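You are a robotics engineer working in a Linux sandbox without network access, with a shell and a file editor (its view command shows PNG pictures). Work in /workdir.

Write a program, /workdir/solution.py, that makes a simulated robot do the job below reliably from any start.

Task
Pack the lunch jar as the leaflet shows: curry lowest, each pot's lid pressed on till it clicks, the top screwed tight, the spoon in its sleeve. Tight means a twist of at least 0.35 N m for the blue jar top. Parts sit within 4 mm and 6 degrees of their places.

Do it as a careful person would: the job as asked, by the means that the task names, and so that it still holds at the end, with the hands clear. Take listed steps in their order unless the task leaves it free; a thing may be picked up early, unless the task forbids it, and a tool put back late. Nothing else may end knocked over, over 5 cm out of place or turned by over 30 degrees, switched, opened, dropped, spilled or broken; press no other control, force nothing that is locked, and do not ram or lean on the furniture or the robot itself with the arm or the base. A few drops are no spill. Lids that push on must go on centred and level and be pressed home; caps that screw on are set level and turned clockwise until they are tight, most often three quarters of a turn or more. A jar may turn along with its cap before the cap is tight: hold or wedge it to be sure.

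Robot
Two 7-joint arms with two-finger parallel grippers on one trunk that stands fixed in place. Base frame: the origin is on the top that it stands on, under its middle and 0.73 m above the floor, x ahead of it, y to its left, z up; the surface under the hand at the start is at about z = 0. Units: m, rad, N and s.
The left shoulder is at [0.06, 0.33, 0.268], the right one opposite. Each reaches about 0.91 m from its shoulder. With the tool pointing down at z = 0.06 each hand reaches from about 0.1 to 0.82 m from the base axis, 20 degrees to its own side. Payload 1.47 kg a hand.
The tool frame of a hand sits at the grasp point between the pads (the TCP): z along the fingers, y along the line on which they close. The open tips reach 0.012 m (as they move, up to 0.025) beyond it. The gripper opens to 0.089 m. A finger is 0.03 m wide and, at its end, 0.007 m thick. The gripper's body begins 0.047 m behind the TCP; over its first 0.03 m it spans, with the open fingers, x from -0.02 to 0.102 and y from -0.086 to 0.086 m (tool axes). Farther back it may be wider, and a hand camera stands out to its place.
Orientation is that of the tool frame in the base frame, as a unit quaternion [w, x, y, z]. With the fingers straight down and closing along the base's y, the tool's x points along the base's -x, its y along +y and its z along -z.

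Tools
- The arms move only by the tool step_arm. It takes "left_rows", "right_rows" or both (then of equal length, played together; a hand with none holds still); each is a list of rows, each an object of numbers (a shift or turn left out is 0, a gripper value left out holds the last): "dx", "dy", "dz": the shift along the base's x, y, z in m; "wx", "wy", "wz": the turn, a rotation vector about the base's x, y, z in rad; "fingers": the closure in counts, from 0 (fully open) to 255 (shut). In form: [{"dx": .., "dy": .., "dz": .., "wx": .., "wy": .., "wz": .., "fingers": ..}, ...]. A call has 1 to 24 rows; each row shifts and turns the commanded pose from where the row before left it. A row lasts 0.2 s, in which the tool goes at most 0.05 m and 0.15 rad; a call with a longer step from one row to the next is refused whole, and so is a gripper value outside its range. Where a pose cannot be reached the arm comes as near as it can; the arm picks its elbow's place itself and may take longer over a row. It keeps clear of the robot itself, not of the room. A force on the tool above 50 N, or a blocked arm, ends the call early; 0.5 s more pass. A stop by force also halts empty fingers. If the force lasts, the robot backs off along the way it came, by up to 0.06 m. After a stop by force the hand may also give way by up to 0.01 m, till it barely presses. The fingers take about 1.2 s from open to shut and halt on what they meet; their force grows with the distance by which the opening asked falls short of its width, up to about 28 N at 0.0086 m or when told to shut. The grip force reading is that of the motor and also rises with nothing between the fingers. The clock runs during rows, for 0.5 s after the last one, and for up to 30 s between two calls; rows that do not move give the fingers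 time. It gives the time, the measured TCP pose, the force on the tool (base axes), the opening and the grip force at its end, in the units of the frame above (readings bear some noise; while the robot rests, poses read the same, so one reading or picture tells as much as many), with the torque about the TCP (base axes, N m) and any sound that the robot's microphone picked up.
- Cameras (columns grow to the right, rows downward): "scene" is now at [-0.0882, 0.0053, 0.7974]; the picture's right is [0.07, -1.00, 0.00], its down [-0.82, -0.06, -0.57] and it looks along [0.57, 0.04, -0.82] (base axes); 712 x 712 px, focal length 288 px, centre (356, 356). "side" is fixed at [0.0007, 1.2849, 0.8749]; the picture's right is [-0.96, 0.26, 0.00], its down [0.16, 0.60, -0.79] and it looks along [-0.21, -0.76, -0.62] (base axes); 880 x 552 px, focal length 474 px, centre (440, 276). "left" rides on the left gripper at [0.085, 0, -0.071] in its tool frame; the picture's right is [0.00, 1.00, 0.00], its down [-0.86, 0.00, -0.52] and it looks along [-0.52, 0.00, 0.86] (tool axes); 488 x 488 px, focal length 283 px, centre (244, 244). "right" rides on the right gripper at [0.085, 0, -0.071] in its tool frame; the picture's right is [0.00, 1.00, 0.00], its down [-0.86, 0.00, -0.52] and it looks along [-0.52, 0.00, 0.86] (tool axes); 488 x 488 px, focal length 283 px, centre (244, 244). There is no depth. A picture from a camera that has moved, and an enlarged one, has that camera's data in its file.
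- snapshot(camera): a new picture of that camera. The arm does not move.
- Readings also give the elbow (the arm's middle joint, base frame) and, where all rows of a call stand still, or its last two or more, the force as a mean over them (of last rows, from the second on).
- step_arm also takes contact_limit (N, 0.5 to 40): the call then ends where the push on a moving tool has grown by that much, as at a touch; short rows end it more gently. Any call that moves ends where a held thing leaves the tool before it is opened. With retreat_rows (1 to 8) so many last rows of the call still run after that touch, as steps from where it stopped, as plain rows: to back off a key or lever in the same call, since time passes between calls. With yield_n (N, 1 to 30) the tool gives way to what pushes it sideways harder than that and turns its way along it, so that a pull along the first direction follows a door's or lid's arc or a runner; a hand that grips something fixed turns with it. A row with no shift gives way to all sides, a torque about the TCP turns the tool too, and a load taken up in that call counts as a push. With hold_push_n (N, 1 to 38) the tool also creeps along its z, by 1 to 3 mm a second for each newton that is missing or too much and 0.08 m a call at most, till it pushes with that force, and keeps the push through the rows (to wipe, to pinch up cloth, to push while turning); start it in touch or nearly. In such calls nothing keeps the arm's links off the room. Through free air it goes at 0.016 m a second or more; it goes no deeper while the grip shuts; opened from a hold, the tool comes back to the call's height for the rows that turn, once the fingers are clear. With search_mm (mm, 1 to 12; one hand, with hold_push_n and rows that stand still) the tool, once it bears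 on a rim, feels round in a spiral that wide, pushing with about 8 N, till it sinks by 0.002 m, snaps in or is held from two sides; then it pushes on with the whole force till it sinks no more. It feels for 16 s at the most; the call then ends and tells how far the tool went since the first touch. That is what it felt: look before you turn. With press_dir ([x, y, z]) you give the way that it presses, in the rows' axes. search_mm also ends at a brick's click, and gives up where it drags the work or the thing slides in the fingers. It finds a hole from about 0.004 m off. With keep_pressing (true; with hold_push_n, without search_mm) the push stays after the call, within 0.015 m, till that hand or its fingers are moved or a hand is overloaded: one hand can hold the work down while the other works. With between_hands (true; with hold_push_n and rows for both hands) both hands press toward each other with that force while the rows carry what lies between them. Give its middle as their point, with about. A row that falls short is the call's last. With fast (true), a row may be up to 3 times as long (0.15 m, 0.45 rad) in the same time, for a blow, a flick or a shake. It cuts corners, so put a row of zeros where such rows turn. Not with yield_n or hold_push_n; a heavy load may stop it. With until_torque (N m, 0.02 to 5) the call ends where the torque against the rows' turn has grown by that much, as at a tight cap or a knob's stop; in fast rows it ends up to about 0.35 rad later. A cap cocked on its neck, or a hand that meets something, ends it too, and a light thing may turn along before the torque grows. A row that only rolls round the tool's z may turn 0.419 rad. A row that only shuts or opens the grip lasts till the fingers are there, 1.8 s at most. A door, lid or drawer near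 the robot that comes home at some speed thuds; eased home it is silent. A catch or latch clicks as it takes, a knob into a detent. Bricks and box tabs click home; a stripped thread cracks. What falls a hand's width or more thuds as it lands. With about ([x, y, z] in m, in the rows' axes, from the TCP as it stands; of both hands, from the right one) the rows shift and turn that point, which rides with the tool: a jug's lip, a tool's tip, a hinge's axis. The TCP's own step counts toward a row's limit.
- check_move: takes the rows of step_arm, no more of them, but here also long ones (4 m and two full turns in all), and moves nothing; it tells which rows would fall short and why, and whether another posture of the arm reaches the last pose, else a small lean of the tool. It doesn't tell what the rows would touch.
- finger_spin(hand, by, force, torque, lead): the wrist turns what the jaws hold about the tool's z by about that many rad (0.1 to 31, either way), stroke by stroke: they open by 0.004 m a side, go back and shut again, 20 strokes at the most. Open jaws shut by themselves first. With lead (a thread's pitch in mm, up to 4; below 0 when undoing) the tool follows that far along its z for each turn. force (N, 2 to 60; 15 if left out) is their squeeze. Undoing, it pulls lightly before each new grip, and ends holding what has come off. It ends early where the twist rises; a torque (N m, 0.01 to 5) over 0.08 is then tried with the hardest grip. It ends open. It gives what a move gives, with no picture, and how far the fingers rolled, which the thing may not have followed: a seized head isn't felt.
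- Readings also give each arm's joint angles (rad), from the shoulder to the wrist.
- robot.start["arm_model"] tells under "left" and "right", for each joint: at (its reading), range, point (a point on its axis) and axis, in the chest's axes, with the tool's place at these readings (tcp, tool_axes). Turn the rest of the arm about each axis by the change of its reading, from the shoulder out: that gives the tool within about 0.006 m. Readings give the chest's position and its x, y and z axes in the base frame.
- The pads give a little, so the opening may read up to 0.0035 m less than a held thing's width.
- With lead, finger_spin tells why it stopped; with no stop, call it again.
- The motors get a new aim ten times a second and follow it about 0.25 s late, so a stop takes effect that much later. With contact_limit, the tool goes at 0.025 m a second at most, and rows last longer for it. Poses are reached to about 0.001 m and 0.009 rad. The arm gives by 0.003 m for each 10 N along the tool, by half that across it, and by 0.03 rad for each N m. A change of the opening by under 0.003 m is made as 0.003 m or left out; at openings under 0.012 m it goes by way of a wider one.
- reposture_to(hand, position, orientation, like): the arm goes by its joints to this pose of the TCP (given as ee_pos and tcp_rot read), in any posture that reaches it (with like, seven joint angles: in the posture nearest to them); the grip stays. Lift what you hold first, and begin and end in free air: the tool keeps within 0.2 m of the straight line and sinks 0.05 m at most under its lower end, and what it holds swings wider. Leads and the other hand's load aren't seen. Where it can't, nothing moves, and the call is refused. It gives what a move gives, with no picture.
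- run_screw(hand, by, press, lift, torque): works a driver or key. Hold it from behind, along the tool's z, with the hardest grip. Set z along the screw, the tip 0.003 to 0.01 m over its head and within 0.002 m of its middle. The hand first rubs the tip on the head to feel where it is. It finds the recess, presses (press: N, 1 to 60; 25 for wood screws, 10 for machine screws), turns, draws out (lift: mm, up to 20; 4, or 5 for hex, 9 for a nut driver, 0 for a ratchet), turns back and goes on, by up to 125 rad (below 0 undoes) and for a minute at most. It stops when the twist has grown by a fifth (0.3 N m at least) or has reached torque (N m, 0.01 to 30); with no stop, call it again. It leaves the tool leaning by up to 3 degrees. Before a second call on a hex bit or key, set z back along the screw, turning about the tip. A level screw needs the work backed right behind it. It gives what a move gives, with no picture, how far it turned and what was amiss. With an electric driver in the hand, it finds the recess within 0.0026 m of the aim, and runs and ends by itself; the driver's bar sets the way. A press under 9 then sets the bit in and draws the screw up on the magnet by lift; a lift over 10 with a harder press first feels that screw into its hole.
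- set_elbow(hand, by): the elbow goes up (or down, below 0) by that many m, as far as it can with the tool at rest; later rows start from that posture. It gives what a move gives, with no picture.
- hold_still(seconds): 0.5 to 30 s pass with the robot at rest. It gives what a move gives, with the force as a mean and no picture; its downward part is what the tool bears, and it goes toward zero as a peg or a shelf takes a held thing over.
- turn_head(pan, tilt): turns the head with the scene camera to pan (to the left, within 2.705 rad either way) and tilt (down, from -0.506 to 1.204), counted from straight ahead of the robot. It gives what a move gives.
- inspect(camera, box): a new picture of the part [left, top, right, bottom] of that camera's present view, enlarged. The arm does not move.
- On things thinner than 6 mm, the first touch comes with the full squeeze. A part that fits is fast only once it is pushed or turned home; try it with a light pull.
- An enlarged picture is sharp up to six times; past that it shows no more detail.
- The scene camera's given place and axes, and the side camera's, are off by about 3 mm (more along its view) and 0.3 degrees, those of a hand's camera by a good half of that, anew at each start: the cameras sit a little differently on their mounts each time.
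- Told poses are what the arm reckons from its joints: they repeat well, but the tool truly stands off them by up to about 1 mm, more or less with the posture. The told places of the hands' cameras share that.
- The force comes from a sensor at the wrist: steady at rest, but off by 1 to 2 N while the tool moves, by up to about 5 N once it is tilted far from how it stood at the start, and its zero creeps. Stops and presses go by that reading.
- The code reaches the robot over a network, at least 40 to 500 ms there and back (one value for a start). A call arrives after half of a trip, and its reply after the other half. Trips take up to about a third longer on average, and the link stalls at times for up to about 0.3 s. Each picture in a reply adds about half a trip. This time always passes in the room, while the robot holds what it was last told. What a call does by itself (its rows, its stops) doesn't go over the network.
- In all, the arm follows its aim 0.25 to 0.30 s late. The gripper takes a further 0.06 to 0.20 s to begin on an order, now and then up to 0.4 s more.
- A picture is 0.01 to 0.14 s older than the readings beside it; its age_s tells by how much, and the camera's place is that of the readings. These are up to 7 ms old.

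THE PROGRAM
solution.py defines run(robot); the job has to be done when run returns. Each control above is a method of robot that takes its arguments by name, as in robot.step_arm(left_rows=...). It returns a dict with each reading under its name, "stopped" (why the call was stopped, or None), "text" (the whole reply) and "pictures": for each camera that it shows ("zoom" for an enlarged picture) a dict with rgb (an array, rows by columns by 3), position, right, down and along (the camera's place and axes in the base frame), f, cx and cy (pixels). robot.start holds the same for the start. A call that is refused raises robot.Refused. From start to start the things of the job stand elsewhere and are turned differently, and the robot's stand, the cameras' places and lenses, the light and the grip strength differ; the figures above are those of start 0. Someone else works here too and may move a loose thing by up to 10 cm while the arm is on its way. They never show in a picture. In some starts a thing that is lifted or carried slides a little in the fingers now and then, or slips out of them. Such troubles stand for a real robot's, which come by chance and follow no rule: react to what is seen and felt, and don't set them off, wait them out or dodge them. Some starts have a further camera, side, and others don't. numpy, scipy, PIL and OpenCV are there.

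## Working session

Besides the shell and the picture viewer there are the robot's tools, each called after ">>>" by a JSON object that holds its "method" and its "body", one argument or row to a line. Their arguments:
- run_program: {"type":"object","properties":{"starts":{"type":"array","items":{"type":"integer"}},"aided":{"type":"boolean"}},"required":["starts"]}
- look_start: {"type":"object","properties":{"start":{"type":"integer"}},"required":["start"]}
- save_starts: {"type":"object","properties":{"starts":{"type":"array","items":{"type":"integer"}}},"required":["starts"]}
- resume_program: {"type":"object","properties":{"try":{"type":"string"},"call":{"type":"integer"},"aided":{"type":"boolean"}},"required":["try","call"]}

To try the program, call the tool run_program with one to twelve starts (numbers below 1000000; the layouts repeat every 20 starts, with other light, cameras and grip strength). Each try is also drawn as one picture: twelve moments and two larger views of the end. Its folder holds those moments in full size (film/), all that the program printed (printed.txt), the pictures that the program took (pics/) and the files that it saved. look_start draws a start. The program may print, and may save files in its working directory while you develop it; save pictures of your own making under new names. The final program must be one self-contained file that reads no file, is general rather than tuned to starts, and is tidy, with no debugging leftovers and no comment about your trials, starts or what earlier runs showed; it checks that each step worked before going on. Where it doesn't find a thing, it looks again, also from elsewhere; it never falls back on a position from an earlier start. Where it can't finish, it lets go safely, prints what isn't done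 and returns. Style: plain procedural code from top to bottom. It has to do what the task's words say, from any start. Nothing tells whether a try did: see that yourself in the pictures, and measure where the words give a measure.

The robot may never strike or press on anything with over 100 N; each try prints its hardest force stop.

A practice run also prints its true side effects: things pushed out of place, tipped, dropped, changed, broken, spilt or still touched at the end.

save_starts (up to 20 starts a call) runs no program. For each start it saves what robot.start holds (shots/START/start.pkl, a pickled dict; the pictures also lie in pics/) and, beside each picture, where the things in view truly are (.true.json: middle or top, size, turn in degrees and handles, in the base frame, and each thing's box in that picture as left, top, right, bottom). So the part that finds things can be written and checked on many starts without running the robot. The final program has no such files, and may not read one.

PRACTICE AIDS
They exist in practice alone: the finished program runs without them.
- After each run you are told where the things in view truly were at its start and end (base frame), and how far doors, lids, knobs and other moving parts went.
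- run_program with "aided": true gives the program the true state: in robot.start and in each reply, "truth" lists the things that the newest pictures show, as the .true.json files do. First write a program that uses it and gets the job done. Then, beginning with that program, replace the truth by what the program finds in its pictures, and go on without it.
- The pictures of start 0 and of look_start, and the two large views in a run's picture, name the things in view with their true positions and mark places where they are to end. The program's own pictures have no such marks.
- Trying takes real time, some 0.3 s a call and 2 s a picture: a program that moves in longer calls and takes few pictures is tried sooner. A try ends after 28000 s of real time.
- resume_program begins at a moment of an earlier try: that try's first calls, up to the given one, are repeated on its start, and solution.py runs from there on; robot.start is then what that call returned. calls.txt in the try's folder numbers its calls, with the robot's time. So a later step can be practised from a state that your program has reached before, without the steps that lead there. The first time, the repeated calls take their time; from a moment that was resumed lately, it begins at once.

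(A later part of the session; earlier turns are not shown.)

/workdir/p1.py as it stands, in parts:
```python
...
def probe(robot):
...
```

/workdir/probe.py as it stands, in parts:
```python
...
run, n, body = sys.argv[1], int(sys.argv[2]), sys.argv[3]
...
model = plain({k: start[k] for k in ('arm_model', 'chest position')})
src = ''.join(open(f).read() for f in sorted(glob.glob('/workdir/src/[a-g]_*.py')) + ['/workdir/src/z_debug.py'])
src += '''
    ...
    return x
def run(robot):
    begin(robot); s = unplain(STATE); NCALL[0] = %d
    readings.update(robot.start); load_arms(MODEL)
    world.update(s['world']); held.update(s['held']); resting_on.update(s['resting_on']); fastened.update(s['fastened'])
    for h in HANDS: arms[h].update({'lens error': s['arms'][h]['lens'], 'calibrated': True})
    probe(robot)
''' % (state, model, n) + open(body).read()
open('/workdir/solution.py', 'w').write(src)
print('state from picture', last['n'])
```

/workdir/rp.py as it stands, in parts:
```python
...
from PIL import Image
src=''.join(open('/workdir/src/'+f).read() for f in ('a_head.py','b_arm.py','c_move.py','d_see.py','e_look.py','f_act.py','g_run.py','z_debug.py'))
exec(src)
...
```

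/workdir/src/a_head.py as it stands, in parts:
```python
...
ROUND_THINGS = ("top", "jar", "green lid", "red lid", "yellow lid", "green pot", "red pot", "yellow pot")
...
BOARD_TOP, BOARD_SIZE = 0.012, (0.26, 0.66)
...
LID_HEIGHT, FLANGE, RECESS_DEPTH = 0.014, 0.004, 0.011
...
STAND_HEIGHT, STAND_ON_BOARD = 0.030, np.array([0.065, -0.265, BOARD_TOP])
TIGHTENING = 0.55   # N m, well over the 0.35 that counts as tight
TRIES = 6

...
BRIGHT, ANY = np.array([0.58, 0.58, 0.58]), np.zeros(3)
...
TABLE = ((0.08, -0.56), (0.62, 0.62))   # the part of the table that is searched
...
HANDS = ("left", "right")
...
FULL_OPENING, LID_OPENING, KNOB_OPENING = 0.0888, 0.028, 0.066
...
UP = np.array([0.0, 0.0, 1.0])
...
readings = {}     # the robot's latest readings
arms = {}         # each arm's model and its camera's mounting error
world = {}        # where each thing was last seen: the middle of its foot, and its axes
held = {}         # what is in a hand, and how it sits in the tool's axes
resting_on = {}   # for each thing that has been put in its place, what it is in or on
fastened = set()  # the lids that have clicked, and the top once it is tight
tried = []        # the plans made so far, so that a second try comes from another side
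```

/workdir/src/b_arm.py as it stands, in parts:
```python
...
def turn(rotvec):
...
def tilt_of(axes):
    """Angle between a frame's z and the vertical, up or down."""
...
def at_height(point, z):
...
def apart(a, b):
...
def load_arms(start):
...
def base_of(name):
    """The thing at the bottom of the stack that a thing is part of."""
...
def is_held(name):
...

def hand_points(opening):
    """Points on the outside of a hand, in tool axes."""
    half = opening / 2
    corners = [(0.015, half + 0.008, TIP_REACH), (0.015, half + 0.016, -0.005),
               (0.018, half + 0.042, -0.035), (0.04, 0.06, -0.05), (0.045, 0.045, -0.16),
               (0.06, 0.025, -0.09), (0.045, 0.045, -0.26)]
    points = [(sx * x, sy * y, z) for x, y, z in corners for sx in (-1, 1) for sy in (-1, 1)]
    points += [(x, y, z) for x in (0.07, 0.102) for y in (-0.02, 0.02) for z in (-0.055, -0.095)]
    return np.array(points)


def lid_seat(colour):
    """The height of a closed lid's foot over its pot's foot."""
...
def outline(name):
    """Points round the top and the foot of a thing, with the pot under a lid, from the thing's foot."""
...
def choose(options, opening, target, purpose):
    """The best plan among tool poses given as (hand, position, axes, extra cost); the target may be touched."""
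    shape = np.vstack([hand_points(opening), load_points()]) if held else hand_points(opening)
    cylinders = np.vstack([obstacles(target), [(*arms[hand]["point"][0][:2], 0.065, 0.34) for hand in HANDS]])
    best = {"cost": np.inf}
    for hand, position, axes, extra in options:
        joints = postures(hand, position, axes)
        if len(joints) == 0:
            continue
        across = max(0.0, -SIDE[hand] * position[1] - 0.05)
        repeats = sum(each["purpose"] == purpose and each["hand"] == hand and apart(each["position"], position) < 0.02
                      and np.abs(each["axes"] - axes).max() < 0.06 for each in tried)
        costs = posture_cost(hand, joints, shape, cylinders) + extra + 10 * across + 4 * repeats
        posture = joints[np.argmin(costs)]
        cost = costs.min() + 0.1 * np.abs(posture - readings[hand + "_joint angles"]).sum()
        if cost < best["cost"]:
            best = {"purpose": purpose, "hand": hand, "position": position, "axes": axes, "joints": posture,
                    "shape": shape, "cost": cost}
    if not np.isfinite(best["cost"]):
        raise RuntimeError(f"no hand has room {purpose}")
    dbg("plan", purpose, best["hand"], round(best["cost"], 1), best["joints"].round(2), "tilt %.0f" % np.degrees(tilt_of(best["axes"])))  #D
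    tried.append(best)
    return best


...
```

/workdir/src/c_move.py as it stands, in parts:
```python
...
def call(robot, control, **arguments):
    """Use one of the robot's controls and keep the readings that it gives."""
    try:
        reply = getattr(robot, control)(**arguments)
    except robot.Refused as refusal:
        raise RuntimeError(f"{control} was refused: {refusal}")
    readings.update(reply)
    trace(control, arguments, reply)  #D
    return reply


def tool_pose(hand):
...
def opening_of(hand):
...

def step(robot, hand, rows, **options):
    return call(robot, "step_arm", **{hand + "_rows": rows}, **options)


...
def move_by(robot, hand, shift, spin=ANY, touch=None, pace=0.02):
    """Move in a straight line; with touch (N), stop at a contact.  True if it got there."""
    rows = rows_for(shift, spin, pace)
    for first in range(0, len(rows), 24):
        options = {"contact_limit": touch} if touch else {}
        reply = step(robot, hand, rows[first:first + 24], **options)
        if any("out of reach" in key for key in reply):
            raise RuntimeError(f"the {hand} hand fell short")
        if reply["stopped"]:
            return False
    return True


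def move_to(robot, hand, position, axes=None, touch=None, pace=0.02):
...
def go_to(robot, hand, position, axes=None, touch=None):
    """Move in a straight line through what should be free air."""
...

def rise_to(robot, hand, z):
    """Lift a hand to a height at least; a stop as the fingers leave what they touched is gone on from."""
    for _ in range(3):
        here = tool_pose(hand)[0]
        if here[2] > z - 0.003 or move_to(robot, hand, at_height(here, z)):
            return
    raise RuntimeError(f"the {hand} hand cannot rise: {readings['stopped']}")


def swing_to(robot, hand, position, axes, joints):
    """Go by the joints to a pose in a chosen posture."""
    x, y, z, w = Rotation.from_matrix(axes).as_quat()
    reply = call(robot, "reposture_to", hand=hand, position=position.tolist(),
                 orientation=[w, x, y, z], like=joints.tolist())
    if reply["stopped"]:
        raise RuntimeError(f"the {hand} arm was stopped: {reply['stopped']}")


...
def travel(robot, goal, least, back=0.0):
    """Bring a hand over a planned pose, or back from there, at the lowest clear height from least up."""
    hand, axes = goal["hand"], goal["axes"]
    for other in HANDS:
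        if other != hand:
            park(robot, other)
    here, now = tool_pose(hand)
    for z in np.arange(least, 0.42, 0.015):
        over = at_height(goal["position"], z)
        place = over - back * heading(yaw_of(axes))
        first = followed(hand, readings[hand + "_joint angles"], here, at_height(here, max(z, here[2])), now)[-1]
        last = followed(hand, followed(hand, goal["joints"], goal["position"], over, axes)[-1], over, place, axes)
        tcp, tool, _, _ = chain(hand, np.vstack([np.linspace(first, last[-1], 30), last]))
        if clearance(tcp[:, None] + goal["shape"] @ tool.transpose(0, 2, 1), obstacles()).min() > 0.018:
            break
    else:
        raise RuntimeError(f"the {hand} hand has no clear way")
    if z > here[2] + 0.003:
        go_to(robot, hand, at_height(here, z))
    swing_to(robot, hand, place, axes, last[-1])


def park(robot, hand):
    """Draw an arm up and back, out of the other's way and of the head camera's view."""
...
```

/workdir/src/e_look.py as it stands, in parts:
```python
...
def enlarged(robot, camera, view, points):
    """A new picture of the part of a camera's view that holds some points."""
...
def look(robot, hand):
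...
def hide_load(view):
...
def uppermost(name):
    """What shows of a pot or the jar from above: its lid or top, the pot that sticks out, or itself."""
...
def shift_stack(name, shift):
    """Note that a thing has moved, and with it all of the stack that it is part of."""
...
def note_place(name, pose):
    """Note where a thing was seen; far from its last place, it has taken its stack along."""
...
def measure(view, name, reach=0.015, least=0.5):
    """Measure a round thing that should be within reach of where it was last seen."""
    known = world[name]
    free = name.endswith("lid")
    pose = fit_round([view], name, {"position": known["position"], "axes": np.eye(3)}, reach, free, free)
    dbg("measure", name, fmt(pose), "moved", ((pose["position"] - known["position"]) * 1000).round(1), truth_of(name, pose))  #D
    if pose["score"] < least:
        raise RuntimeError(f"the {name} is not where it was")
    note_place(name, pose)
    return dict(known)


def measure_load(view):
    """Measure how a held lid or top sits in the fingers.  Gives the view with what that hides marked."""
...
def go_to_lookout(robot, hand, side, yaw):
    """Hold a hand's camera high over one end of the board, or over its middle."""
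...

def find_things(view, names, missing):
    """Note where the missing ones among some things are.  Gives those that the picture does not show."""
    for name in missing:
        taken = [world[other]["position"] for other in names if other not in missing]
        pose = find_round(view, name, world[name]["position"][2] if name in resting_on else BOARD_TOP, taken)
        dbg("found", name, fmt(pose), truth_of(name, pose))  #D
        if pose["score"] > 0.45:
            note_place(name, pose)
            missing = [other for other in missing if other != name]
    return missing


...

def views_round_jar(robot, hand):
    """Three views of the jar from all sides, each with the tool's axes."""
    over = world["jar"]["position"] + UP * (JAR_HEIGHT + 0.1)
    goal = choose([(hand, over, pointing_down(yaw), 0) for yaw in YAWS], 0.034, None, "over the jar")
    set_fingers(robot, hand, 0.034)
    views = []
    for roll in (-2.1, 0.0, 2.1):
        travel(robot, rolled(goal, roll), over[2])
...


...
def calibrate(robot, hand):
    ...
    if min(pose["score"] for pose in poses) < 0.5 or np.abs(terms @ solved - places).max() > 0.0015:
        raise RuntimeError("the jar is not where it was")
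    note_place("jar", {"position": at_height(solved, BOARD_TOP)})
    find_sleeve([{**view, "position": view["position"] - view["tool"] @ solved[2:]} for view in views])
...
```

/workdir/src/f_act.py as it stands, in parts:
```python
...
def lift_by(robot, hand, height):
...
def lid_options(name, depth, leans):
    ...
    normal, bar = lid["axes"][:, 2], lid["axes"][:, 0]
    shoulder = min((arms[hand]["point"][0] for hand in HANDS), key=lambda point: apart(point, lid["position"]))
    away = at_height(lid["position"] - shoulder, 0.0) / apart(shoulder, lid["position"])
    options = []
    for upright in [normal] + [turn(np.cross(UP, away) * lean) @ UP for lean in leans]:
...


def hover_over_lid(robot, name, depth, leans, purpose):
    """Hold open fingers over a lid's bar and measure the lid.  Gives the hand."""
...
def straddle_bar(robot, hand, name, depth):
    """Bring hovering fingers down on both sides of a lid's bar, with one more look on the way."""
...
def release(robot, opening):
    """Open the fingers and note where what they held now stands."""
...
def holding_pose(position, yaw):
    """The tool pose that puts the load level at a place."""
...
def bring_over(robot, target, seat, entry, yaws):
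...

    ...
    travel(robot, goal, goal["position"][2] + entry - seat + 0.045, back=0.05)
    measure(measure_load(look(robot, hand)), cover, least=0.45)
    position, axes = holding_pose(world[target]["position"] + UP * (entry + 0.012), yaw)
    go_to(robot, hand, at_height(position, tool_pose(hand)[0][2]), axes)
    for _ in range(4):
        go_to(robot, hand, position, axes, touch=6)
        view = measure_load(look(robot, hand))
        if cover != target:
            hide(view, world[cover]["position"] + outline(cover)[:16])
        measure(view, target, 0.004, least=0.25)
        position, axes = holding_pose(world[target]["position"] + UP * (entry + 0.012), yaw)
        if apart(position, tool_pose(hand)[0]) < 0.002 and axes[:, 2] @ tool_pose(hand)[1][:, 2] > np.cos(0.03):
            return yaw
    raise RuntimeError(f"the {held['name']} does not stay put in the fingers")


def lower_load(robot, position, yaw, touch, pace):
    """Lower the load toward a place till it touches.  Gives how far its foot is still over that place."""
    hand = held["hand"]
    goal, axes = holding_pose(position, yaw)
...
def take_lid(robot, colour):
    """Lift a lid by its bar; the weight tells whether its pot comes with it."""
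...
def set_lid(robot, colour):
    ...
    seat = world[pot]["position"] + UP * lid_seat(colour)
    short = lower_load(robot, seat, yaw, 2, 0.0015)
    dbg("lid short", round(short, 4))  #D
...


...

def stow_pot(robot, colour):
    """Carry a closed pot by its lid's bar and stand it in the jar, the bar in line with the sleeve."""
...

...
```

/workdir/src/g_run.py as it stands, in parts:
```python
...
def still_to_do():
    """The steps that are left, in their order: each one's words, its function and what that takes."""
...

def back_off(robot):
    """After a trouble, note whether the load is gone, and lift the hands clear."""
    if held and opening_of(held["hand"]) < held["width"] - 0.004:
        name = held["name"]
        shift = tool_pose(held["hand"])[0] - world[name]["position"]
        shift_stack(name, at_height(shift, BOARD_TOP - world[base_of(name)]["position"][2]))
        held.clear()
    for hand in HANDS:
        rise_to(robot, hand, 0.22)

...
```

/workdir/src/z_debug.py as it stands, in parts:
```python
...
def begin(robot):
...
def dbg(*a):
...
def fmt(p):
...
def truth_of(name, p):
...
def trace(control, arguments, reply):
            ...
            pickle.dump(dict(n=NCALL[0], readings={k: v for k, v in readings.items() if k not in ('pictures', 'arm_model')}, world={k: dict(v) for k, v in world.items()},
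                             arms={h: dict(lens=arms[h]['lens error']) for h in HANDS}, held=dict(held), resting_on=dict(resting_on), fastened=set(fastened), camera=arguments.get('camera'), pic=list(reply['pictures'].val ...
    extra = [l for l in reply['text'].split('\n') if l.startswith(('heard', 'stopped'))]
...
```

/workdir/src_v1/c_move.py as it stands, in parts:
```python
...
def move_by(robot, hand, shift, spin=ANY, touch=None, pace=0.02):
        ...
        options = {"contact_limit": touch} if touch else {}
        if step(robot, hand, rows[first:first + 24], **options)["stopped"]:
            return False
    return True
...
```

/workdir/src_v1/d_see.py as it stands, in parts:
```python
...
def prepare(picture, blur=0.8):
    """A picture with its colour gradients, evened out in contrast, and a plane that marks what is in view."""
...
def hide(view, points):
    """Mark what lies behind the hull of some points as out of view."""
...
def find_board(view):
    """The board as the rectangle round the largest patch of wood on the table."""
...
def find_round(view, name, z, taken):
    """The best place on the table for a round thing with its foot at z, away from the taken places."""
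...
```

```bash
cd /workdir && python - <<'EOF'
import re
def sub(fn, old, new, count=1):
    s=open(fn).read()
    assert s.count(old)>=1, (fn, old)
    assert count!=1 or s.count(old)==1, (fn, old, s.count(old))
    open(fn,'w').write(s.replace(old,new))
A,B,C,D,E,F,G=['src/'+f for f in ('a_head.py','b_arm.py','c_move.py','d_see.py','e_look.py','f_act.py','g_run.py')]
sub(A,'TRIES = 6','TROUBLES = 10       # so many are put up with before the job is given up')
sub(A,'tried = [] ','lost = set(ROUND_THINGS)   # the things that have to be found anew\ntried = [] ')
sub(B,'0.065, 0.34)','0.078, 0.34)')
sub(C,'''    readings.update(reply)
''','''    reply["stopped"] = reply["stopped"] or next((key for key in reply if "out of reach" in key), None)
    readings.update(reply)
''')
sub(C,'''        reply = step(robot, hand, rows[first:first + 24], **options)
        if any("out of reach" in key for key in reply):
            raise RuntimeError(f"the {hand} hand fell short")
        if reply["stopped"]:
''','''        if step(robot, hand, rows[first:first + 24], **options)["stopped"]:
''')
sub(C,'''    """Lift a hand to a height at least; a stop as the fingers leave what they touched is gone on from."""
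    for _ in range(3):
        here = tool_pose(hand)[0]
        if here[2] > z - 0.003 or move_to(robot, hand, at_height(here, z)):
            return
''','''    """Lift a hand to a height at least, going on after a stop, and round an arm's stand that is in the way."""
    aside = ANY
    for _ in range(5):
        here = tool_pose(hand)[0]
        if here[2] > z - 0.003 or move_to(robot, hand, at_height(here, z) + aside):
            return
        if "out of reach" in readings["stopped"]:
            move_by(robot, hand, 0.015 * away_from_stands(here), touch=4)
''')
sub(C,'    aside = ANY\n','')
sub(C,' + aside):','):')
sub(C,'''    reply = call(robot, "reposture_to", hand=hand, position=position.tolist(),
                 orientation=[w, x, y, z], like=joints.tolist())
    if reply["stopped"]:
''','''    for tries_left in (2, 1, 0):
        try:
            reply = call(robot, "reposture_to", hand=hand, position=position.tolist(),
                         orientation=[w, x, y, z], like=joints.tolist())
            break
        except RuntimeError:
            dbg("REFUSED swing", hand, position)  #D
            if not tries_left:
                raise
    if reply["stopped"]:
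''')
sub(C,'''    if z > here[2] + 0.003:
        go_to(robot, hand, at_height(here, z))
''','''    rise_to(robot, hand, z)
    check_grip()
''')
sub(C,'''def step(robot, hand, rows''','''def check_grip():
    """If the fingers have shut on nothing, the load has fallen somewhere under them."""
    if held and opening_of(held["hand"]) < held["width"] - 0.004:
        name, position = held["name"], tool_pose(held["hand"])[0]
        held.clear()
        lost.add(name)
        shift_stack(name, at_height(position - world[name]["position"], BOARD_TOP - world[base_of(name)]["position"][2]))
        raise RuntimeError(f"the {name} slipped from the fingers")


def step(robot, hand, rows''')
sub(B,'''def hand_points(opening):''','''def away_from_stands(position):
    """The level direction that leads away from the nearer arm's stand."""
    stand = min((arms[hand]["point"][0] for hand in HANDS), key=lambda point: apart(point, position))
    return at_height(position - stand, 0.0) / apart(stand, position)


def hand_points(opening):''')
sub(F,'''    shoulder = min((arms[hand]["point"][0] for hand in HANDS), key=lambda point: apart(point, lid["position"]))
    away = at_height(lid["position"] - shoulder, 0.0) / apart(shoulder, lid["position"])
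''','''    away = away_from_stands(lid["position"])
''')
EOF
grep -n "check_grip\|held\[\"width\"\]" src/*.py
```

```text
src/c_move.py:26:def check_grip():
src/c_move.py:28:    if held and opening_of(held["hand"]) < held["width"] - 0.004:
src/c_move.py:126:    check_grip()
src/f_act.py:100:    goal = choose(options, held["width"], target, purpose)
src/f_act.py:133:    if opening_of(hand) < held["width"] - 0.004:
src/g_run.py:28:    if held and opening_of(held["hand"]) < held["width"] - 0.004:
```

```bash
cd /workdir && cat > ed.py <<'EOF'
def sub(fn, old, new, count=1):
    s=open(fn).read()
    assert s.count(old)>=1, (fn, old)
    assert count!=1 or s.count(old)==1, (fn, old, s.count(old))
    open(fn,'w').write(s.replace(old,new))
def between(fn, first, last, new):
    """replace from the start of first up to (not including) last"""
    s=open(fn).read(); i=s.index(first); j=s.index(last,i+1) if last else len(s)
    open(fn,'w').write(s[:i]+new+s[j:])
A,B,C,D,E,F,G=['/workdir/src/'+f for f in ('a_head.py','b_arm.py','c_move.py','d_see.py','e_look.py','f_act.py','g_run.py')]
EOF
python - <<'EOF'
from ed import *
sub(C,'''    rise_to(robot, hand, z)
    check_grip()
''','''    rise_to(robot, hand, z)
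''')
sub(C,'''    trace(control, arguments, reply)  #D
''','''    trace(control, arguments, reply)  #D
    check_grip()
''')
sub(C,'''    """Use one of the robot's controls and keep the readings that it gives."""
    try:
        reply = getattr(robot, control)(**arguments)
    except robot.Refused as refusal:
        raise RuntimeError(f"{control} was refused: {refusal}")
''','''    """Use one of the robot's controls and keep the readings that it gives; a refused call is asked again."""
    for tries_left in (2, 1, 0):
        try:
            reply = getattr(robot, control)(**arguments)
            break
        except robot.Refused as refusal:
            dbg("REFUSED", control, refusal)  #D
            if not tries_left:
                raise RuntimeError(f"{control} was refused: {refusal}")
''')
between(C,'    for tries_left in (2, 1, 0):\n        try:\n            reply = call(robot, "reposture_to"','    if reply["stopped"]:\n        raise RuntimeError(f"the {hand} arm','''    reply = call(robot, "reposture_to", hand=hand, position=position.tolist(),
                 orientation=[w, x, y, z], like=joints.tolist())
''')
sub(C,'''        name, position = held["name"], tool_pose(held["hand"])[0]
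        held.clear()
        lost.add(name)
        shift_stack(name, at_height(position - world[name]["position"], BOARD_TOP - world[base_of(name)]["position"][2]))
''','''        name = held["name"]
        shift = tool_pose(held["hand"])[0] - world[name]["position"]
        shift_stack(name, at_height(shift, BOARD_TOP - world[base_of(name)]["position"][2]))
        held.clear()
        lost.add(name)
''')
sub(F,'''    if opening_of(hand) < held["width"] - 0.004:
        raise RuntimeError(f"the {held['name']} slipped from the fingers")
''','')
# looking
sub(E,'''    if pose["score"] < least:
        raise RuntimeError(f"the {name} is not where it was")
''','''    if pose["score"] < least:
        lost.add(name)
        raise RuntimeError(f"the {name} is not where it was")
''')
between(E,'def find_things(','def views_round_jar','''def find_things(view, names, wanted):
    """Note where the wanted ones among some things are, if the picture shows them."""
    taken = [world[name]["position"] for name in names if name not in wanted]
    for name in wanted:
        pose = find_round(view, name, world[name]["position"][2] if name in resting_on else BOARD_TOP, taken)
        dbg("found", name, fmt(pose), truth_of(name, pose))  #D
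        if pose["score"] > 0.45:
            note_place(name, pose)
            taken.append(pose["position"])
            lost.discard(name)


def survey(robot):
    """Find the board and each thing or stack on it: with the head camera, then with those of the hands."""
    for hand in HANDS:
        if hand != held.get("hand"):
            park(robot, hand)
    call(robot, "turn_head", pan=0.0, tilt=1.1)
    whole = prepare(call(robot, "snapshot", camera="scene")["pictures"]["scene"])
    corners = np.array([(x, y, 0.0) for x, _ in TABLE for _, y in TABLE])
    view = hide_load(prepare(enlarged(robot, "scene", whole, corners), 1.0))
    if "board" not in world:
        board = find_board(view)
        if board is None or board["score"] < 0.3:
            raise RuntimeError("the board is not to be seen")
        world["board"] = {**board, "back": board["position"][0] + BOARD_SIZE[0] / 2 + 0.03}
        world["spoon"] = {"position": board["position"] + board["axes"] @ STAND_ON_BOARD,
                          "axes": board["axes"] @ turn(-UP * np.pi / 2)}
    showing = [uppermost(name) for name in ROUND_THINGS if name not in resting_on and not is_held(name)]
    names = [name for name in ROUND_THINGS if name in showing]
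    find_things(view, names, names)
    for side, yaw in ((1, 0.0), (-1, 0.0), (0, 0.0), (1, 2.5), (-1, -2.5)):
        if lost.intersection(names):
            hand = held.get("hand") or ("left" if side > 0 else "right")
            go_to_lookout(robot, hand, side, yaw)
            find_things(hide_load(look(robot, hand)), names, [name for name in names if name in lost])
    if lost.intersection(names):
        raise RuntimeError("not to be seen: " + ", ".join(lost.intersection(names)))


''')
sub(E,'''        raise RuntimeError("the jar is not where it was")
''','''        lost.add("jar")
        raise RuntimeError("the jar is not where it was")
''')
between(F,'''    measure(measure_load(look(robot, hand)), cover, least=0.45)''','''        position, axes = holding_pose(world[target]["position"] + UP * (entry + 0.012), yaw)
        if apart(''','''    view = measure_load(look(robot, hand))
    if cover != target:
        hide(view, measure(view, cover)["position"] + outline(cover)[:16])
    measure(view, target, 0.015 if cover == target else 0.004, least=0.4)
    position, axes = holding_pose(world[target]["position"] + UP * (entry + 0.012), yaw)
    go_to(robot, hand, at_height(position, tool_pose(hand)[0][2]), axes)
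    for _ in range(4):
        go_to(robot, hand, position, axes, touch=6)
        view = measure_load(look(robot, hand))
        if cover != target:
            hide(view, world[cover]["position"] + outline(cover)[:16])
        measure(view, target, 0.0, least=0.22)
''')
between(F,'''    short = lower_load(robot, seat, yaw, 2, 0.0015)''','def stow_pot','''    short = lower_load(robot, seat - UP * 0.003, yaw, 2, 0.0015) - 0.003
    dbg("lid short", round(short, 4))  #D
    if 0.004 < short < 0.013:
        step(robot, hand, [{}] * 4, hold_push_n=3, search_mm=3)
        short = tool_pose(hand)[0][2] - holding_pose(seat, yaw)[0][2]
        dbg("lid short", round(short, 4), readings["text"].split("first touch")[-1][:40])  #D
    if not -0.002 < short < 0.004:
        raise RuntimeError(f"the {lid} did not go into its pot")
    release(robot, LID_OPENING)
    world[pot]["position"] = at_height(world[lid]["position"], BOARD_TOP)
    resting_on[lid] = pot
    lift_by(robot, hand, 0.04)


def press_lid(robot, colour):
    """Press a level lid home with both fingertips till it clicks; if it does not, take it up again."""
    lid = colour + " lid"
    hand = hover_over_lid(robot, lid, RECESS_DEPTH, (), f"to press the {lid}")
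    if tilt_of(world[lid]["axes"]) < 0.07 and world[lid]["position"][2] < BOARD_TOP + lid_seat(colour) + 0.005:
        straddle_bar(robot, hand, lid, RECESS_DEPTH)
        for force in (20, 28):
            if "snap" in step(robot, hand, [{}] * 8, hold_push_n=force, yield_n=1)["text"]:
                fastened.add(lid)
                break
        lift_by(robot, hand, 0.04)
    if lid not in fastened:
        take_lid(robot, colour)
        raise RuntimeError(f"the {lid} did not click")


''')
between(G,'def back_off',None,'''def run(robot):
    readings.update(robot.start)
    load_arms(robot.start)
    begin(robot)  #D
    for _ in range(TROUBLES):
        try:
            for hand in HANDS:
                rise_to(robot, hand, 0.2)
            survey(robot)
            while still_to_do():
                _, action, *arguments = still_to_do()[0]
                action(robot, *arguments)
            break
        except RuntimeError as trouble:
            print(f"Trouble: {trouble}"[:120])
            dbg("TROUBLE", trouble)  #D
    try:
        for hand in HANDS:
            park(robot, hand)
    except RuntimeError as trouble:
        print(f"Trouble: {trouble}")
    for words, *_ in still_to_do():
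        print("Not done:", words)
''')
sub(A,'TROUBLES = 10 ','TROUBLES = 4 ')
sub('/workdir/src/z_debug.py',"fastened=set(fastened),","fastened=set(fastened), lost=set(lost),")
sub('/workdir/probe.py',"fastened.update(s['fastened'])","fastened.update(s['fastened']); lost.clear()")
EOF
./build.sh
```

```text
1262 solution.py
```

>>> {"method": "run_program", "body": {
  "starts": [0,112,114],
  "aided": true
}}

```text
start 0: the program ran to its end; ended at 594 s after 339 calls; force stops 0; side effects: none; picture: runs/024_start0/film.png
truly, at the start (base frame, m): lunch jar middle [0.265, -0.007, 0.064], turned -90.0 degrees; yellow curry pot middle [0.235, 0.125, 0.032], turned -90.0 degrees; green rice pot middle [0.355, 0.134, 0.03], turned 89.0 degrees; red relish pot middle [0.235, -0.145, 0.025], turned -90.0 degrees; lunch spoon middle [0.365, -0.264, 0.076], turned -90.0 degrees; yellow pot lid middle [0.235, 0.25, 0.019], turned -90.0 degrees; green pot lid middle [0.371, 0.268, 0.019], turned 39.0 degrees; red pot lid middle [0.235, -0.268, 0.019], turned -90.0 degrees; blue jar top middle [0.379, -0.156, 0.039], turned 175.0 degrees; lunch jar leaflet middle [0.567, 0.284, 0.133], turned -92.0 degrees; hand mill leaflet middle [0.577, -0.22, 0.133], turned -90.0 degrees; beech board middle [0.3, 0.0, 0.021], turned -90.0 degrees
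truly, at the end (base frame, m): lunch jar middle [0.264, -0.007, 0.064], turned -85.0 degrees; yellow curry pot middle [0.263, 0.0, 0.04], turned -86.0 degrees; green rice pot middle [0.263, 0.001, 0.082], turned 3.0 degrees; red relish pot middle [0.263, 0.0, 0.117], turned -85.0 degrees; lunch spoon middle [0.365, -0.265, 0.076], turned -90.0 degrees; yellow pot lid middle [0.263, 0.0, 0.057], turned -85.0 degrees; green pot lid middle [0.263, 0.001, 0.097], turned -86.0 degrees; red pot lid middle [0.264, 0.0, 0.128], turned -85.0 degrees; blue jar top middle [0.263, 0.0, 0.131], turned -148.0 degrees
Trouble: the red lid did not click
Trouble: the top did not get tight
Trouble: the top did not get tight
Trouble: the top is not where it was
Not done: screw the top tight
Not done: put the spoon in its sleeve

start 112: the program ran to its end; ended at 401 s after 222 calls; force stops 0; side effects: jar top is still touched; picture: runs/024_start112/film.png
truly, at the start (base frame, m): lunch jar middle [0.364, -0.011, 0.064], turned 179.0 degrees; yellow curry pot middle [0.235, 0.125, 0.032], turned -90.0 degrees; green rice pot middle [0.362, 0.163, 0.03], turned -13.0 degrees; red relish pot middle [0.235, -0.145, 0.025], turned -90.0 degrees; lunch spoon middle [0.365, -0.264, 0.076], turned -90.0 degrees; yellow pot lid middle [0.21, 0.308, 0.019], turned 48.0 degrees; green pot lid middle [0.369, 0.292, 0.019], turned 67.0 degrees; red pot lid middle [0.255, -0.315, 0.019], turned 75.0 degrees; blue jar top middle [0.367, -0.168, 0.039], turned -90.0 degrees; hand mill leaflet middle [0.577, -0.22, 0.133], turned -90.0 degrees; beech board middle [0.3, 0.0, 0.021], turned -90.0 degrees; lunch jar leaflet middle [0.564, 0.288, 0.133], turned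 -88.0 degrees
truly, at the end (base frame, m): lunch jar middle [0.364, -0.011, 0.064], turned 179.0 degrees; yellow curry pot middle [0.372, -0.01, 0.04], turned -122.0 degrees; green rice pot middle [0.372, -0.011, 0.082], turned -74.0 degrees; red relish pot middle [0.372, -0.011, 0.117], turned -1.0 degrees; lunch spoon middle [0.365, -0.264, 0.076], turned -90.0 degrees; yellow pot lid middle [0.372, -0.01, 0.057], turned -2.0 degrees; green pot lid middle [0.372, -0.011, 0.097], turned -1.0 degrees; red pot lid middle [0.372, -0.011, 0.127], turned 179.0 degrees; blue jar top middle [0.256, -0.33, 0.742], turned 154.0 degrees
Trouble: the green lid slipped from the fingers
Trouble: the jar is not where it was
Trouble: the jar is not where it was
Trouble: the jar is not where it was
Not done: set the top on the jar
Not done: screw the top tight
Not done: put the spoon in its sleeve

start 114: the program ran to its end; ended at 565 s after 346 calls; force stops 0; side effects: none; picture: runs/024_start114/film.png
truly, at the start (base frame, m): lunch jar middle [0.265, -0.007, 0.064], turned -90.0 degrees; yellow curry pot middle [0.235, 0.125, 0.032], turned -90.0 degrees; green rice pot middle [0.416, 0.123, 0.03], turned -5.0 degrees; red relish pot middle [0.235, -0.145, 0.025], turned -90.0 degrees; lunch spoon middle [0.365, -0.264, 0.076], turned -90.0 degrees; yellow pot lid middle [0.221, 0.307, 0.019], turned 115.0 degrees; green pot lid middle [0.365, 0.25, 0.019], turned -90.0 degrees; red pot lid middle [0.195, -0.276, 0.019], turned -146.0 degrees; blue jar top middle [0.395, -0.178, 0.039], turned 115.0 degrees; lunch jar leaflet middle [0.577, 0.22, 0.133], turned -90.0 degrees; hand mill leaflet middle [0.577, -0.22, 0.133], turned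 -90.0 degrees; beech board middle [0.3, 0.0, 0.021], turned -90.0 degrees
truly, at the end (base frame, m): lunch jar middle [0.267, -0.004, 0.064], turned -94.0 degrees; yellow curry pot middle [0.267, 0.004, 0.04], turned -94.0 degrees; green rice pot middle [0.268, 0.003, 0.082], turned 21.0 degrees; red relish pot middle [0.269, 0.003, 0.117], turned -94.0 degrees; lunch spoon middle [0.365, -0.264, 0.076], turned -90.0 degrees; yellow pot lid middle [0.267, 0.004, 0.057], turned -94.0 degrees; green pot lid middle [0.268, 0.003, 0.097], turned -94.0 degrees; red pot lid middle [0.269, 0.003, 0.127], turned 86.0 degrees; blue jar top middle [0.267, 0.003, 0.131], turned 148.0 degrees
Trouble: the green lid slipped from the fingers
Trouble: the top did not get tight
Trouble: the top did not get tight
Trouble: the top is not where it was
Not done: screw the top tight
Not done: put the spoon in its sleeve
```

```bash
cd /workdir && grep -v "found\|plan" runs/024_start0/log.txt | sed -n '/red lid/,$p' | cut -c1-200
```

```text
133 229s measure red lid [ 0.2355 -0.2666  0.0108] yaw -89.6 tilt 1.5 score 1.12 moved [ 3.3  1.3 -1.2] | err [ 0.5  1.2 -1.2] true yaw -90 tilt 0
135 233s measure red lid [ 0.2356 -0.2667  0.0117] yaw -89.5 tilt 0.7 score 0.87 moved [ 0.1 -0.   0.8] | err [ 0.6  1.3 -0.3] true yaw -90 tilt 0
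140 242s weight 0.35
141 242s load red lid 0.65 [-0.1 -0.7 28.9] tilt [ 0.5 -0.1] w 0.0141 | err [ 1.1  1.7 -0. ] true yaw -90 tilt 0
144 247s load red lid 0.65 [-0.1  0.6 29.2] tilt [ 0.4 -0.1] w 0.0141 | err [ 0.4  1.6 -0.2] true yaw -90 tilt 0
144 247s measure red pot [ 0.2354 -0.1442  0.012 ] yaw 0.0 tilt 0.0 score 0.87 moved [ 3.5 -0.7  0. ] | err [0.4 0.8 0. ] true yaw -90 tilt 0
147 254s load red lid 0.64 [-0.3 -0.4 28.3] tilt [0.4 0.3] w 0.0141 | err [0.8 1.2 0.4] true yaw -90 tilt 1
147 254s measure red pot [ 0.2354 -0.1436  0.012 ] yaw 0.0 tilt 0.0 score 0.46 moved [0.  0.7 0. ] | err [0.4 1.4 0. ] true yaw -90 tilt 0
148 257s    step_arm ['stopped in row 11 (left hand): the force on the tool changed by as much as was a'] [0.2359, -0.1446, 0.0651] [-0.1, 0.0, 0.7] 0.0141
148 257s lid short 0.0088
149 262s    step_arm ['stopped in row 4 (left hand): it sank and bears again, or is held from two sides'] [0.2363, -0.1436, 0.0584] [0.0, -0.4, 0.4] 0.0141
149 262s lid short 0.0021 : [0.0001, 0.0011, -0.0066]
chest positi
150 263s    step_arm ['heard: snap'] [0.2363, -0.1436, 0.0583] [0.3, -0.3, -0.1] 0.0279
155 268s measure red lid [ 0.2368 -0.1437  0.0278] yaw 89.6 tilt 1.4 score 1.11 moved [ 0.1 -0.4 -2.3] | err [ 0.7  1.2 -1.2] true yaw -90 tilt 0
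157 272s measure red lid [ 0.2365 -0.1437  0.029 ] yaw -89.8 tilt 0.7 score 0.90 moved [-0.2 -0.1  1.3] | err [0.5 1.2 0. ] true yaw -90 tilt 0
161 282s    step_arm ['stopped in row 2 (left hand): the held thing left the tool; the commanded pose i'] [0.2333, -0.1377, 0.075] [0.2, 0.1, -0.5] 0.0275
166 287s measure red lid [ 0.2371 -0.1429  0.0279] yaw -89.8 tilt 1.4 score 1.09 moved [ 0.6  0.8 -1.1] | err [ 0.1  1.9 -1.1] true yaw -90 tilt 0
168 290s measure red lid [ 0.2371 -0.1431  0.0289] yaw -89.8 tilt 1.1 score 0.90 moved [ 0.  -0.2  0.9] | err [ 0.1  1.7 -0.1] true yaw -90 tilt 0
173 300s weight 2.04
174 300s load red lid 0.67 [ 0.3 -0.5 29.1] tilt [0.4 0.3] w 0.0141 | err [0.3 1.3 0.2] true yaw -90 tilt 0
174 300s TROUBLE the red lid did not click
181 308s load red lid 0.75 [ 0.3 -0.5 29. ] tilt [ 0.3 -0.1] w 0.0141 | err [0.9 1.  0.3] true yaw -90 tilt 1
181 308s measure jar [0.2657 0.0008 0.012 ] yaw 0.0 tilt 0.0 score 0.88 moved [ 1.7 -0.4  0. ] | err [0.7 0.8 0. ] true yaw -90 tilt 0
184 313s load red lid 0.72 [ 0.2 -0.6 28.9] tilt [0.4 0.1] w 0.0141 | err [ 0.5  1.4 -0. ] true yaw -90 tilt 0
184 313s measure jar [0.2658 0.001  0.012 ] yaw 0.0 tilt 0.0 score 0.67 moved [0.1 0.1 0. ] | err [0.8 1.  0. ] true yaw -90 tilt 0
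186 318s    step_arm ['stopped in row 9 (left hand): the force on the tool changed by as much as was as'] [0.2657, 0.0013, 0.1512] [0.3, -0.1, -1.8] 0.0141
186 318s pot short 0.0043 [0.2657 0.0013 0.1512]
189 321s measure red lid [0.266  0.0005 0.1213] yaw -89.5 tilt 0.9 score 1.01 moved [-0.1 -0.4  1.3] | err [0.  1.4 0.3] true yaw -90 tilt 0
194 330s measure top [ 0.3792 -0.155   0.012 ] yaw 0.0 tilt 0.0 score 1.10 moved [2.9 0.  0. ] | err [ 0.2  1.  -0.5] true yaw 175 tilt 0
196 334s measure top [ 0.3792 -0.1547  0.012 ] yaw 0.0 tilt 0.0 score 0.93 moved [0.  0.3 0. ] | err [ 0.2  1.3 -0.5] true yaw 175 tilt 0
200 340s load top 0.85 [-2.3  0.4 61.4] tilt [ 0.9 -0.3] w 0.0481 | err [-0.4 -0.6 -1. ] true yaw 175 tilt 0
203 345s load top 0.89 [-2.2  0.5 61.9] tilt [ 0.6 -0.3] w 0.0481 | err [-0.7  0.2 -1.7] true yaw -155 tilt 1
203 345s measure red lid [ 0.2645 -0.0009  0.1211] yaw -89.1 tilt 4.5 score 1.00 moved [-1.5 -1.4 -0.2] | err [-1.3  0.6  0.1] true yaw -90 tilt 0
203 345s measure jar [0.2642 0.0007 0.012 ] yaw 0.0 tilt 0.0 score 0.54 moved [-1.6 -0.2  0. ] | err [-0.8  0.7  0. ] true yaw -90 tilt 0
206 349s load top 0.82 [-2.6  0.2 61.5] tilt [ 0.9 -0.1] w 0.0481 | err [-0.5 -0.1 -1.3] true yaw -155 tilt 0
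206 349s measure jar [0.2647 0.0003 0.012 ] yaw 0.0 tilt 0.0 score 0.64 moved [ 0.5 -0.4  0. ] | err [-0.3  0.3  0. ] true yaw -90 tilt 0
208 355s    step_arm ['stopped in row 12 (right hand): the force on the tool changed by as much as was '] [0.2647, 0.0014, 0.1725] [0.6, -2.3, -3.0] 0.0481
208 355s top short -0.0011 [0.2647 0.0014 0.1725]
214 365s measure top [ 0.2648 -0.0002  0.112 ] yaw 0.0 tilt 0.0 score 0.89 moved [ 0.1 -0.5  0. ] | err [-0.2 -0.2 -0.5] true yaw -155 tilt 0
216 368s measure top [ 0.2648 -0.0003  0.112 ] yaw 0.0 tilt 0.0 score 0.72 moved [ 0.  -0.2  0. ] | err [-0.2 -0.3 -0.5] true yaw -155 tilt 0
219 377s    step_arm ["stopped in row 12 (right hand): the arm was blocked (arm near the robot's body);"] [0.2645, 0.0004, 0.1717] [-1.2, -2.1, 4.0] 0.0481
219 377s stroke [0.2645 0.0004 0.1717] -0.11 [-1.2, -2.1, 4.0] 88
225 389s stroke [0.2645 0.0002 0.1714] 0.05 [1.0, -1.3, 6.4] 94
231 402s    step_arm ["stopped in row 12 (right hand): the arm was blocked (arm near the robot's body);"] [0.2638, 0.0001, 0.1715] [-0.6, -0.1, 0.5] 0.0481
231 402s stroke [0.2638 0.0001 0.1715] -0.06 [-0.6, -0.1, 0.5] 89
237 414s    step_arm ["stopped in row 12 (right hand): the arm was blocked (arm near the robot's body);"] [0.2637, -0.0, 0.1712] [-0.4, 0.1, 0.6] 0.0481
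237 414s stroke [ 0.2637 -0.      0.1712] -0.03 [-0.4, 0.1, 0.6] 87
243 426s    step_arm ["stopped in row 12 (right hand): the arm was blocked (arm near the robot's body);"] [0.2638, 0.0001, 0.171] [-0.3, 0.2, 0.5] 0.0477
243 426s stroke [0.2638 0.0001 0.171 ] -0.07 [-0.3, 0.2, 0.5] 89
249 439s    step_arm ["stopped in row 12 (right hand): the arm was blocked (arm near the robot's body);"] [0.2639, 0.0002, 0.1704] [-0.4, -0.5, 0.3] 0.0477
249 439s stroke [0.2639 0.0002 0.1704] -0.08 [-0.4, -0.5, 0.3] 88
255 451s stroke [0.2639 0.0003 0.1698] 0.05 [-1.3, -1.2, 4.8] 94
261 464s    step_arm ['stopped in row 10 (right hand): the torque grew by the amount asked; the command'] [0.2641, 0.0002, 0.1696] [-0.2, 0.5, 0.1] 0.0481
261 464s stroke [0.2641 0.0002 0.1696] -0.33 [-0.2, 0.5, 0.1] 73
266 472s TROUBLE the top did not get tight
274 485s measure top [0.2664 0.0042 0.1097] yaw 0.0 tilt 0.0 score 0.80 moved [7.5 2.8 0. ] | err [1.4 4.2 5.2] true yaw -136 tilt 0
276 489s measure top [0.2666 0.0064 0.1097] yaw 0.0 tilt 0.0 score 0.51 moved [0.2 2.3 0. ] | err [1.6 6.4 5.2] true yaw -136 tilt 0
279 495s    step_arm ['stopped in row 2 (left hand): the torque grew by the amount asked; the commanded'] [0.2669, 0.0057, 0.1707] [-0.1, -0.6, 0.1] 0.0481
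279 495s stroke [0.2669 0.0057 0.1707] -0.3 [-0.1, -0.6, 0.1] 1
285 506s    step_arm ['stopped in row 2 (left hand): the torque grew by the amount asked; the commanded'] [0.267, 0.0065, 0.171] [-0.2, 0.9, 0.7] 0.0481
285 506s stroke [0.267  0.0065 0.171 ] -0.39 [-0.2, 0.9, 0.7] 2
291 516s    step_arm ['stopped in row 2 (left hand): the torque grew by the amount asked; the commanded'] [0.2662, 0.0064, 0.1716] [0.3, 0.3, 0.3] 0.0481
291 516s stroke [0.2662 0.0064 0.1716] -0.39 [0.3, 0.3, 0.3] 1
297 526s    step_arm ['stopped in row 2 (left hand): the torque grew by the amount asked; the commanded'] [0.2675, 0.0071, 0.1712] [0.7, 0.3, 0.0] 0.0477
297 526s stroke [0.2675 0.0071 0.1712] -0.39 [0.7, 0.3, 0.0] 1
303 536s    step_arm ['stopped in row 2 (left hand): the torque grew by the amount asked; the commanded'] [0.2662, 0.0071, 0.172] [-1.1, 0.2, 0.3] 0.0477
303 536s stroke [0.2662 0.0071 0.172 ] -0.45 [-1.1, 0.2, 0.3] 1
309 546s    step_arm ['stopped in row 2 (left hand): the torque grew by the amount asked; the commanded'] [0.2661, 0.0065, 0.1717] [-0.8, 0.1, 0.1] 0.0473
309 546s stroke [0.2661 0.0065 0.1717] -0.42 [-0.8, 0.1, 0.1] 2
315 556s    step_arm ['stopped in row 2 (left hand): the torque grew by the amount asked; the commanded'] [0.2656, 0.0067, 0.1709] [-1.8, 0.5, 1.5] 0.0473
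315 556s stroke [0.2656 0.0067 0.1709] -0.3 [-1.8, 0.5, 1.5] 1
321 566s    step_arm ['stopped in row 2 (left hand): the torque grew by the amount asked; the commanded'] [0.2659, 0.0067, 0.1715] [-0.5, -0.4, 0.2] 0.0473
321 566s stroke [0.2659 0.0067 0.1715] -0.32 [-0.5, -0.4, 0.2] 2
326 574s TROUBLE the top did not get tight
334 585s measure top [ 0.264  -0.004   0.1109] yaw 0.0 tilt 0.0 score 0.55 moved [ 7.9 -6.2  0. ] | err [ 1.  -4.   6.4] true yaw -148 tilt 0
336 589s measure top [ 0.2645 -0.0061  0.1109] yaw 0.0 tilt 0.0 score 0.42 moved [ 0.5 -2.1  0. ] | err [ 1.5 -6.1  6.4] true yaw -148 tilt 0
336 589s TROUBLE the top is not where it was
```

View /workdir/runs/024_start0/film.png

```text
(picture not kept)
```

```bash
cd /workdir && ls runs | head -30; ls runs/010_start0 runs/009_start0; tail -40 runs/010_start0/printed.txt | cut -c1-260; grep -l "until_torque\|finger_spin" *.py src_v1/* runs/*/*.py 2>/dev/null
```

```text
002_start0
003_start0
004_start0
005_start5
006_start0
007_start0
008_start0
009_start0
010_start0
011_start0
013_start10
013_start9
014_start10
014_start9
015_start100
015_start101
015_start102
015_start103
015_start104
015_start105
015_start106
015_start107
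015_start108
015_start111
015_start112
015_start113
016_start114
016_start115
016_start116
016_start117
runs/009_start0:
calls.txt
film
film.png
pics
printed.txt
solution.py

runs/010_start0:
calls.txt
film
film.png
pics
printed.txt
solution.py
back 209.4 [0.2654, -0.0013, 0.164] F [-0.2, -0.5, 0.3] T [0.09, -0.02, 0.01] w 0.0615 0.1 []
0 [0.2656, -0.0004, 0.1664] [1.6, -2.2, 4.0] [-0.03, 0.01, 0.08] None    [('nch jar', [0.266, -0.008, 0.064], -91.0, 0), ('jar top', [0.266, -0.001, 0.133], -22.0, 0)]
1 [0.2656, -0.0003, 0.1663] [-0.7, -4.0, 7.3] [-0.01, 0.02, 0.08] None    [('nch jar', [0.266, -0.008, 0.064], -91.0, 0), ('jar top', [0.266, -0.001, 0.132], -33.0, 0)]
2 [0.2655, -0.0004, 0.1661] [0.7, -0.9, 5.6] [-0.07, -0.04, 0.06] None    [('nch jar', [0.266, -0.008, 0.064], -91.0, 0), ('jar top', [0.266, -0.001, 0.132], -45.0, 0)]
3 [0.2655, -0.0004, 0.166] [-0.3, 0.3, 3.9] [-0.09, 0.01, 0.08] None    [('nch jar', [0.266, -0.008, 0.064], -91.0, 0), ('jar top', [0.266, -0.001, 0.132], -56.0, 0)]
4 [0.2652, -0.0005, 0.1658] [-0.7, 0.1, 3.6] [-0.02, 0.01, 0.09] None    [('nch jar', [0.266, -0.008, 0.064], -91.0, 0), ('jar top', [0.266, -0.001, 0.132], -67.0, 0)]
5 [0.2652, -0.0005, 0.1657] [-0.6, 0.4, 3.7] [-0.07, 0.01, 0.08] None    [('nch jar', [0.266, -0.008, 0.064], -91.0, 0), ('jar top', [0.266, -0.001, 0.132], -79.0, 0)]
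6 [0.2652, -0.0005, 0.1655] [-0.5, 0.0, 4.2] [-0.03, 0.0, 0.08] None    [('nch jar', [0.266, -0.008, 0.064], -92.0, 0), ('jar top', [0.266, -0.001, 0.132], -90.0, 0)]
7 [0.2651, -0.0005, 0.1654] [-0.5, 0.3, 4.1] [-0.03, 0.05, 0.07] None    [('nch jar', [0.266, -0.008, 0.064], -92.0, 0), ('jar top', [0.266, -0.001, 0.132], -102.0, 0)]
8 [0.2651, -0.0005, 0.1653] [-1.2, -0.6, 6.1] [-0.09, 0.01, 0.08] None    [('nch jar', [0.266, -0.008, 0.064], -92.0, 0), ('jar top', [0.266, -0.001, 0.132], -113.0, 0)]
9 [0.2652, -0.0005, 0.1653] [-1.0, -0.9, 5.7] [-0.06, 0.0, 0.08] None    [('nch jar', [0.266, -0.008, 0.064], -92.0, 0), ('jar top', [0.266, -0.001, 0.131], -125.0, 0)]
10 [0.2652, -0.0005, 0.1651] [-1.0, -0.6, 5.7] [-0.09, 0.02, 0.08] None    [('nch jar', [0.266, -0.007, 0.064], -92.0, 0), ('jar top', [0.266, -0.001, 0.131], -136.0, 0)]
11 [0.2652, -0.0005, 0.165] [-1.2, -0.4, 5.8] [-0.09, 0.01, 0.08] None    [('nch jar', [0.266, -0.007, 0.064], -92.0, 0), ('jar top', [0.266, 0.0, 0.131], -148.0, 0)]
12 [0.2652, -0.0005, 0.1649] [-1.4, -0.7, 6.1] [-0.06, -0.04, 0.1] None    [('nch jar', [0.266, -0.007, 0.064], -92.0, 0), ('jar top', [0.266, 0.0, 0.131], -159.0, 0)]
13 [0.2652, -0.0004, 0.1648] [-0.8, -0.3, 5.8] [-0.12, -0.01, 0.36] None    [('nch jar', [0.266, -0.007, 0.064], -92.0, 0), ('jar top', [0.266, 0.0, 0.131], -170.0, 0)]
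14 [0.2652, -0.0003, 0.1645] [-0.4, -0.6, 6.0] [-0.08, 0.01, 0.65] None    [('nch jar', [0.266, -0.007, 0.064], -92.0, 0), ('jar top', [0.266, 0.0, 0.131], 179.0, 0)]
solution.py
src_v1/f_act.py
runs/008_start0/solution.py
runs/009_start0/solution.py
runs/010_start0/solution.py
runs/017_start0/solution.py
runs/017_start102/solution.py
runs/017_start112/solution.py
runs/017_start9/solution.py
runs/018_start0/solution.py
runs/018_start102/solution.py
runs/018_start112/solution.py
runs/018_start9/solution.py
runs/021_start0/solution.py
runs/021_start102/solution.py
runs/021_start112/solution.py
runs/021_start114/solution.py
runs/022_start0/solution.py
runs/023_start112/solution.py
runs/024_start0/solution.py
runs/024_start112/solution.py
runs/024_start114/solution.py
```

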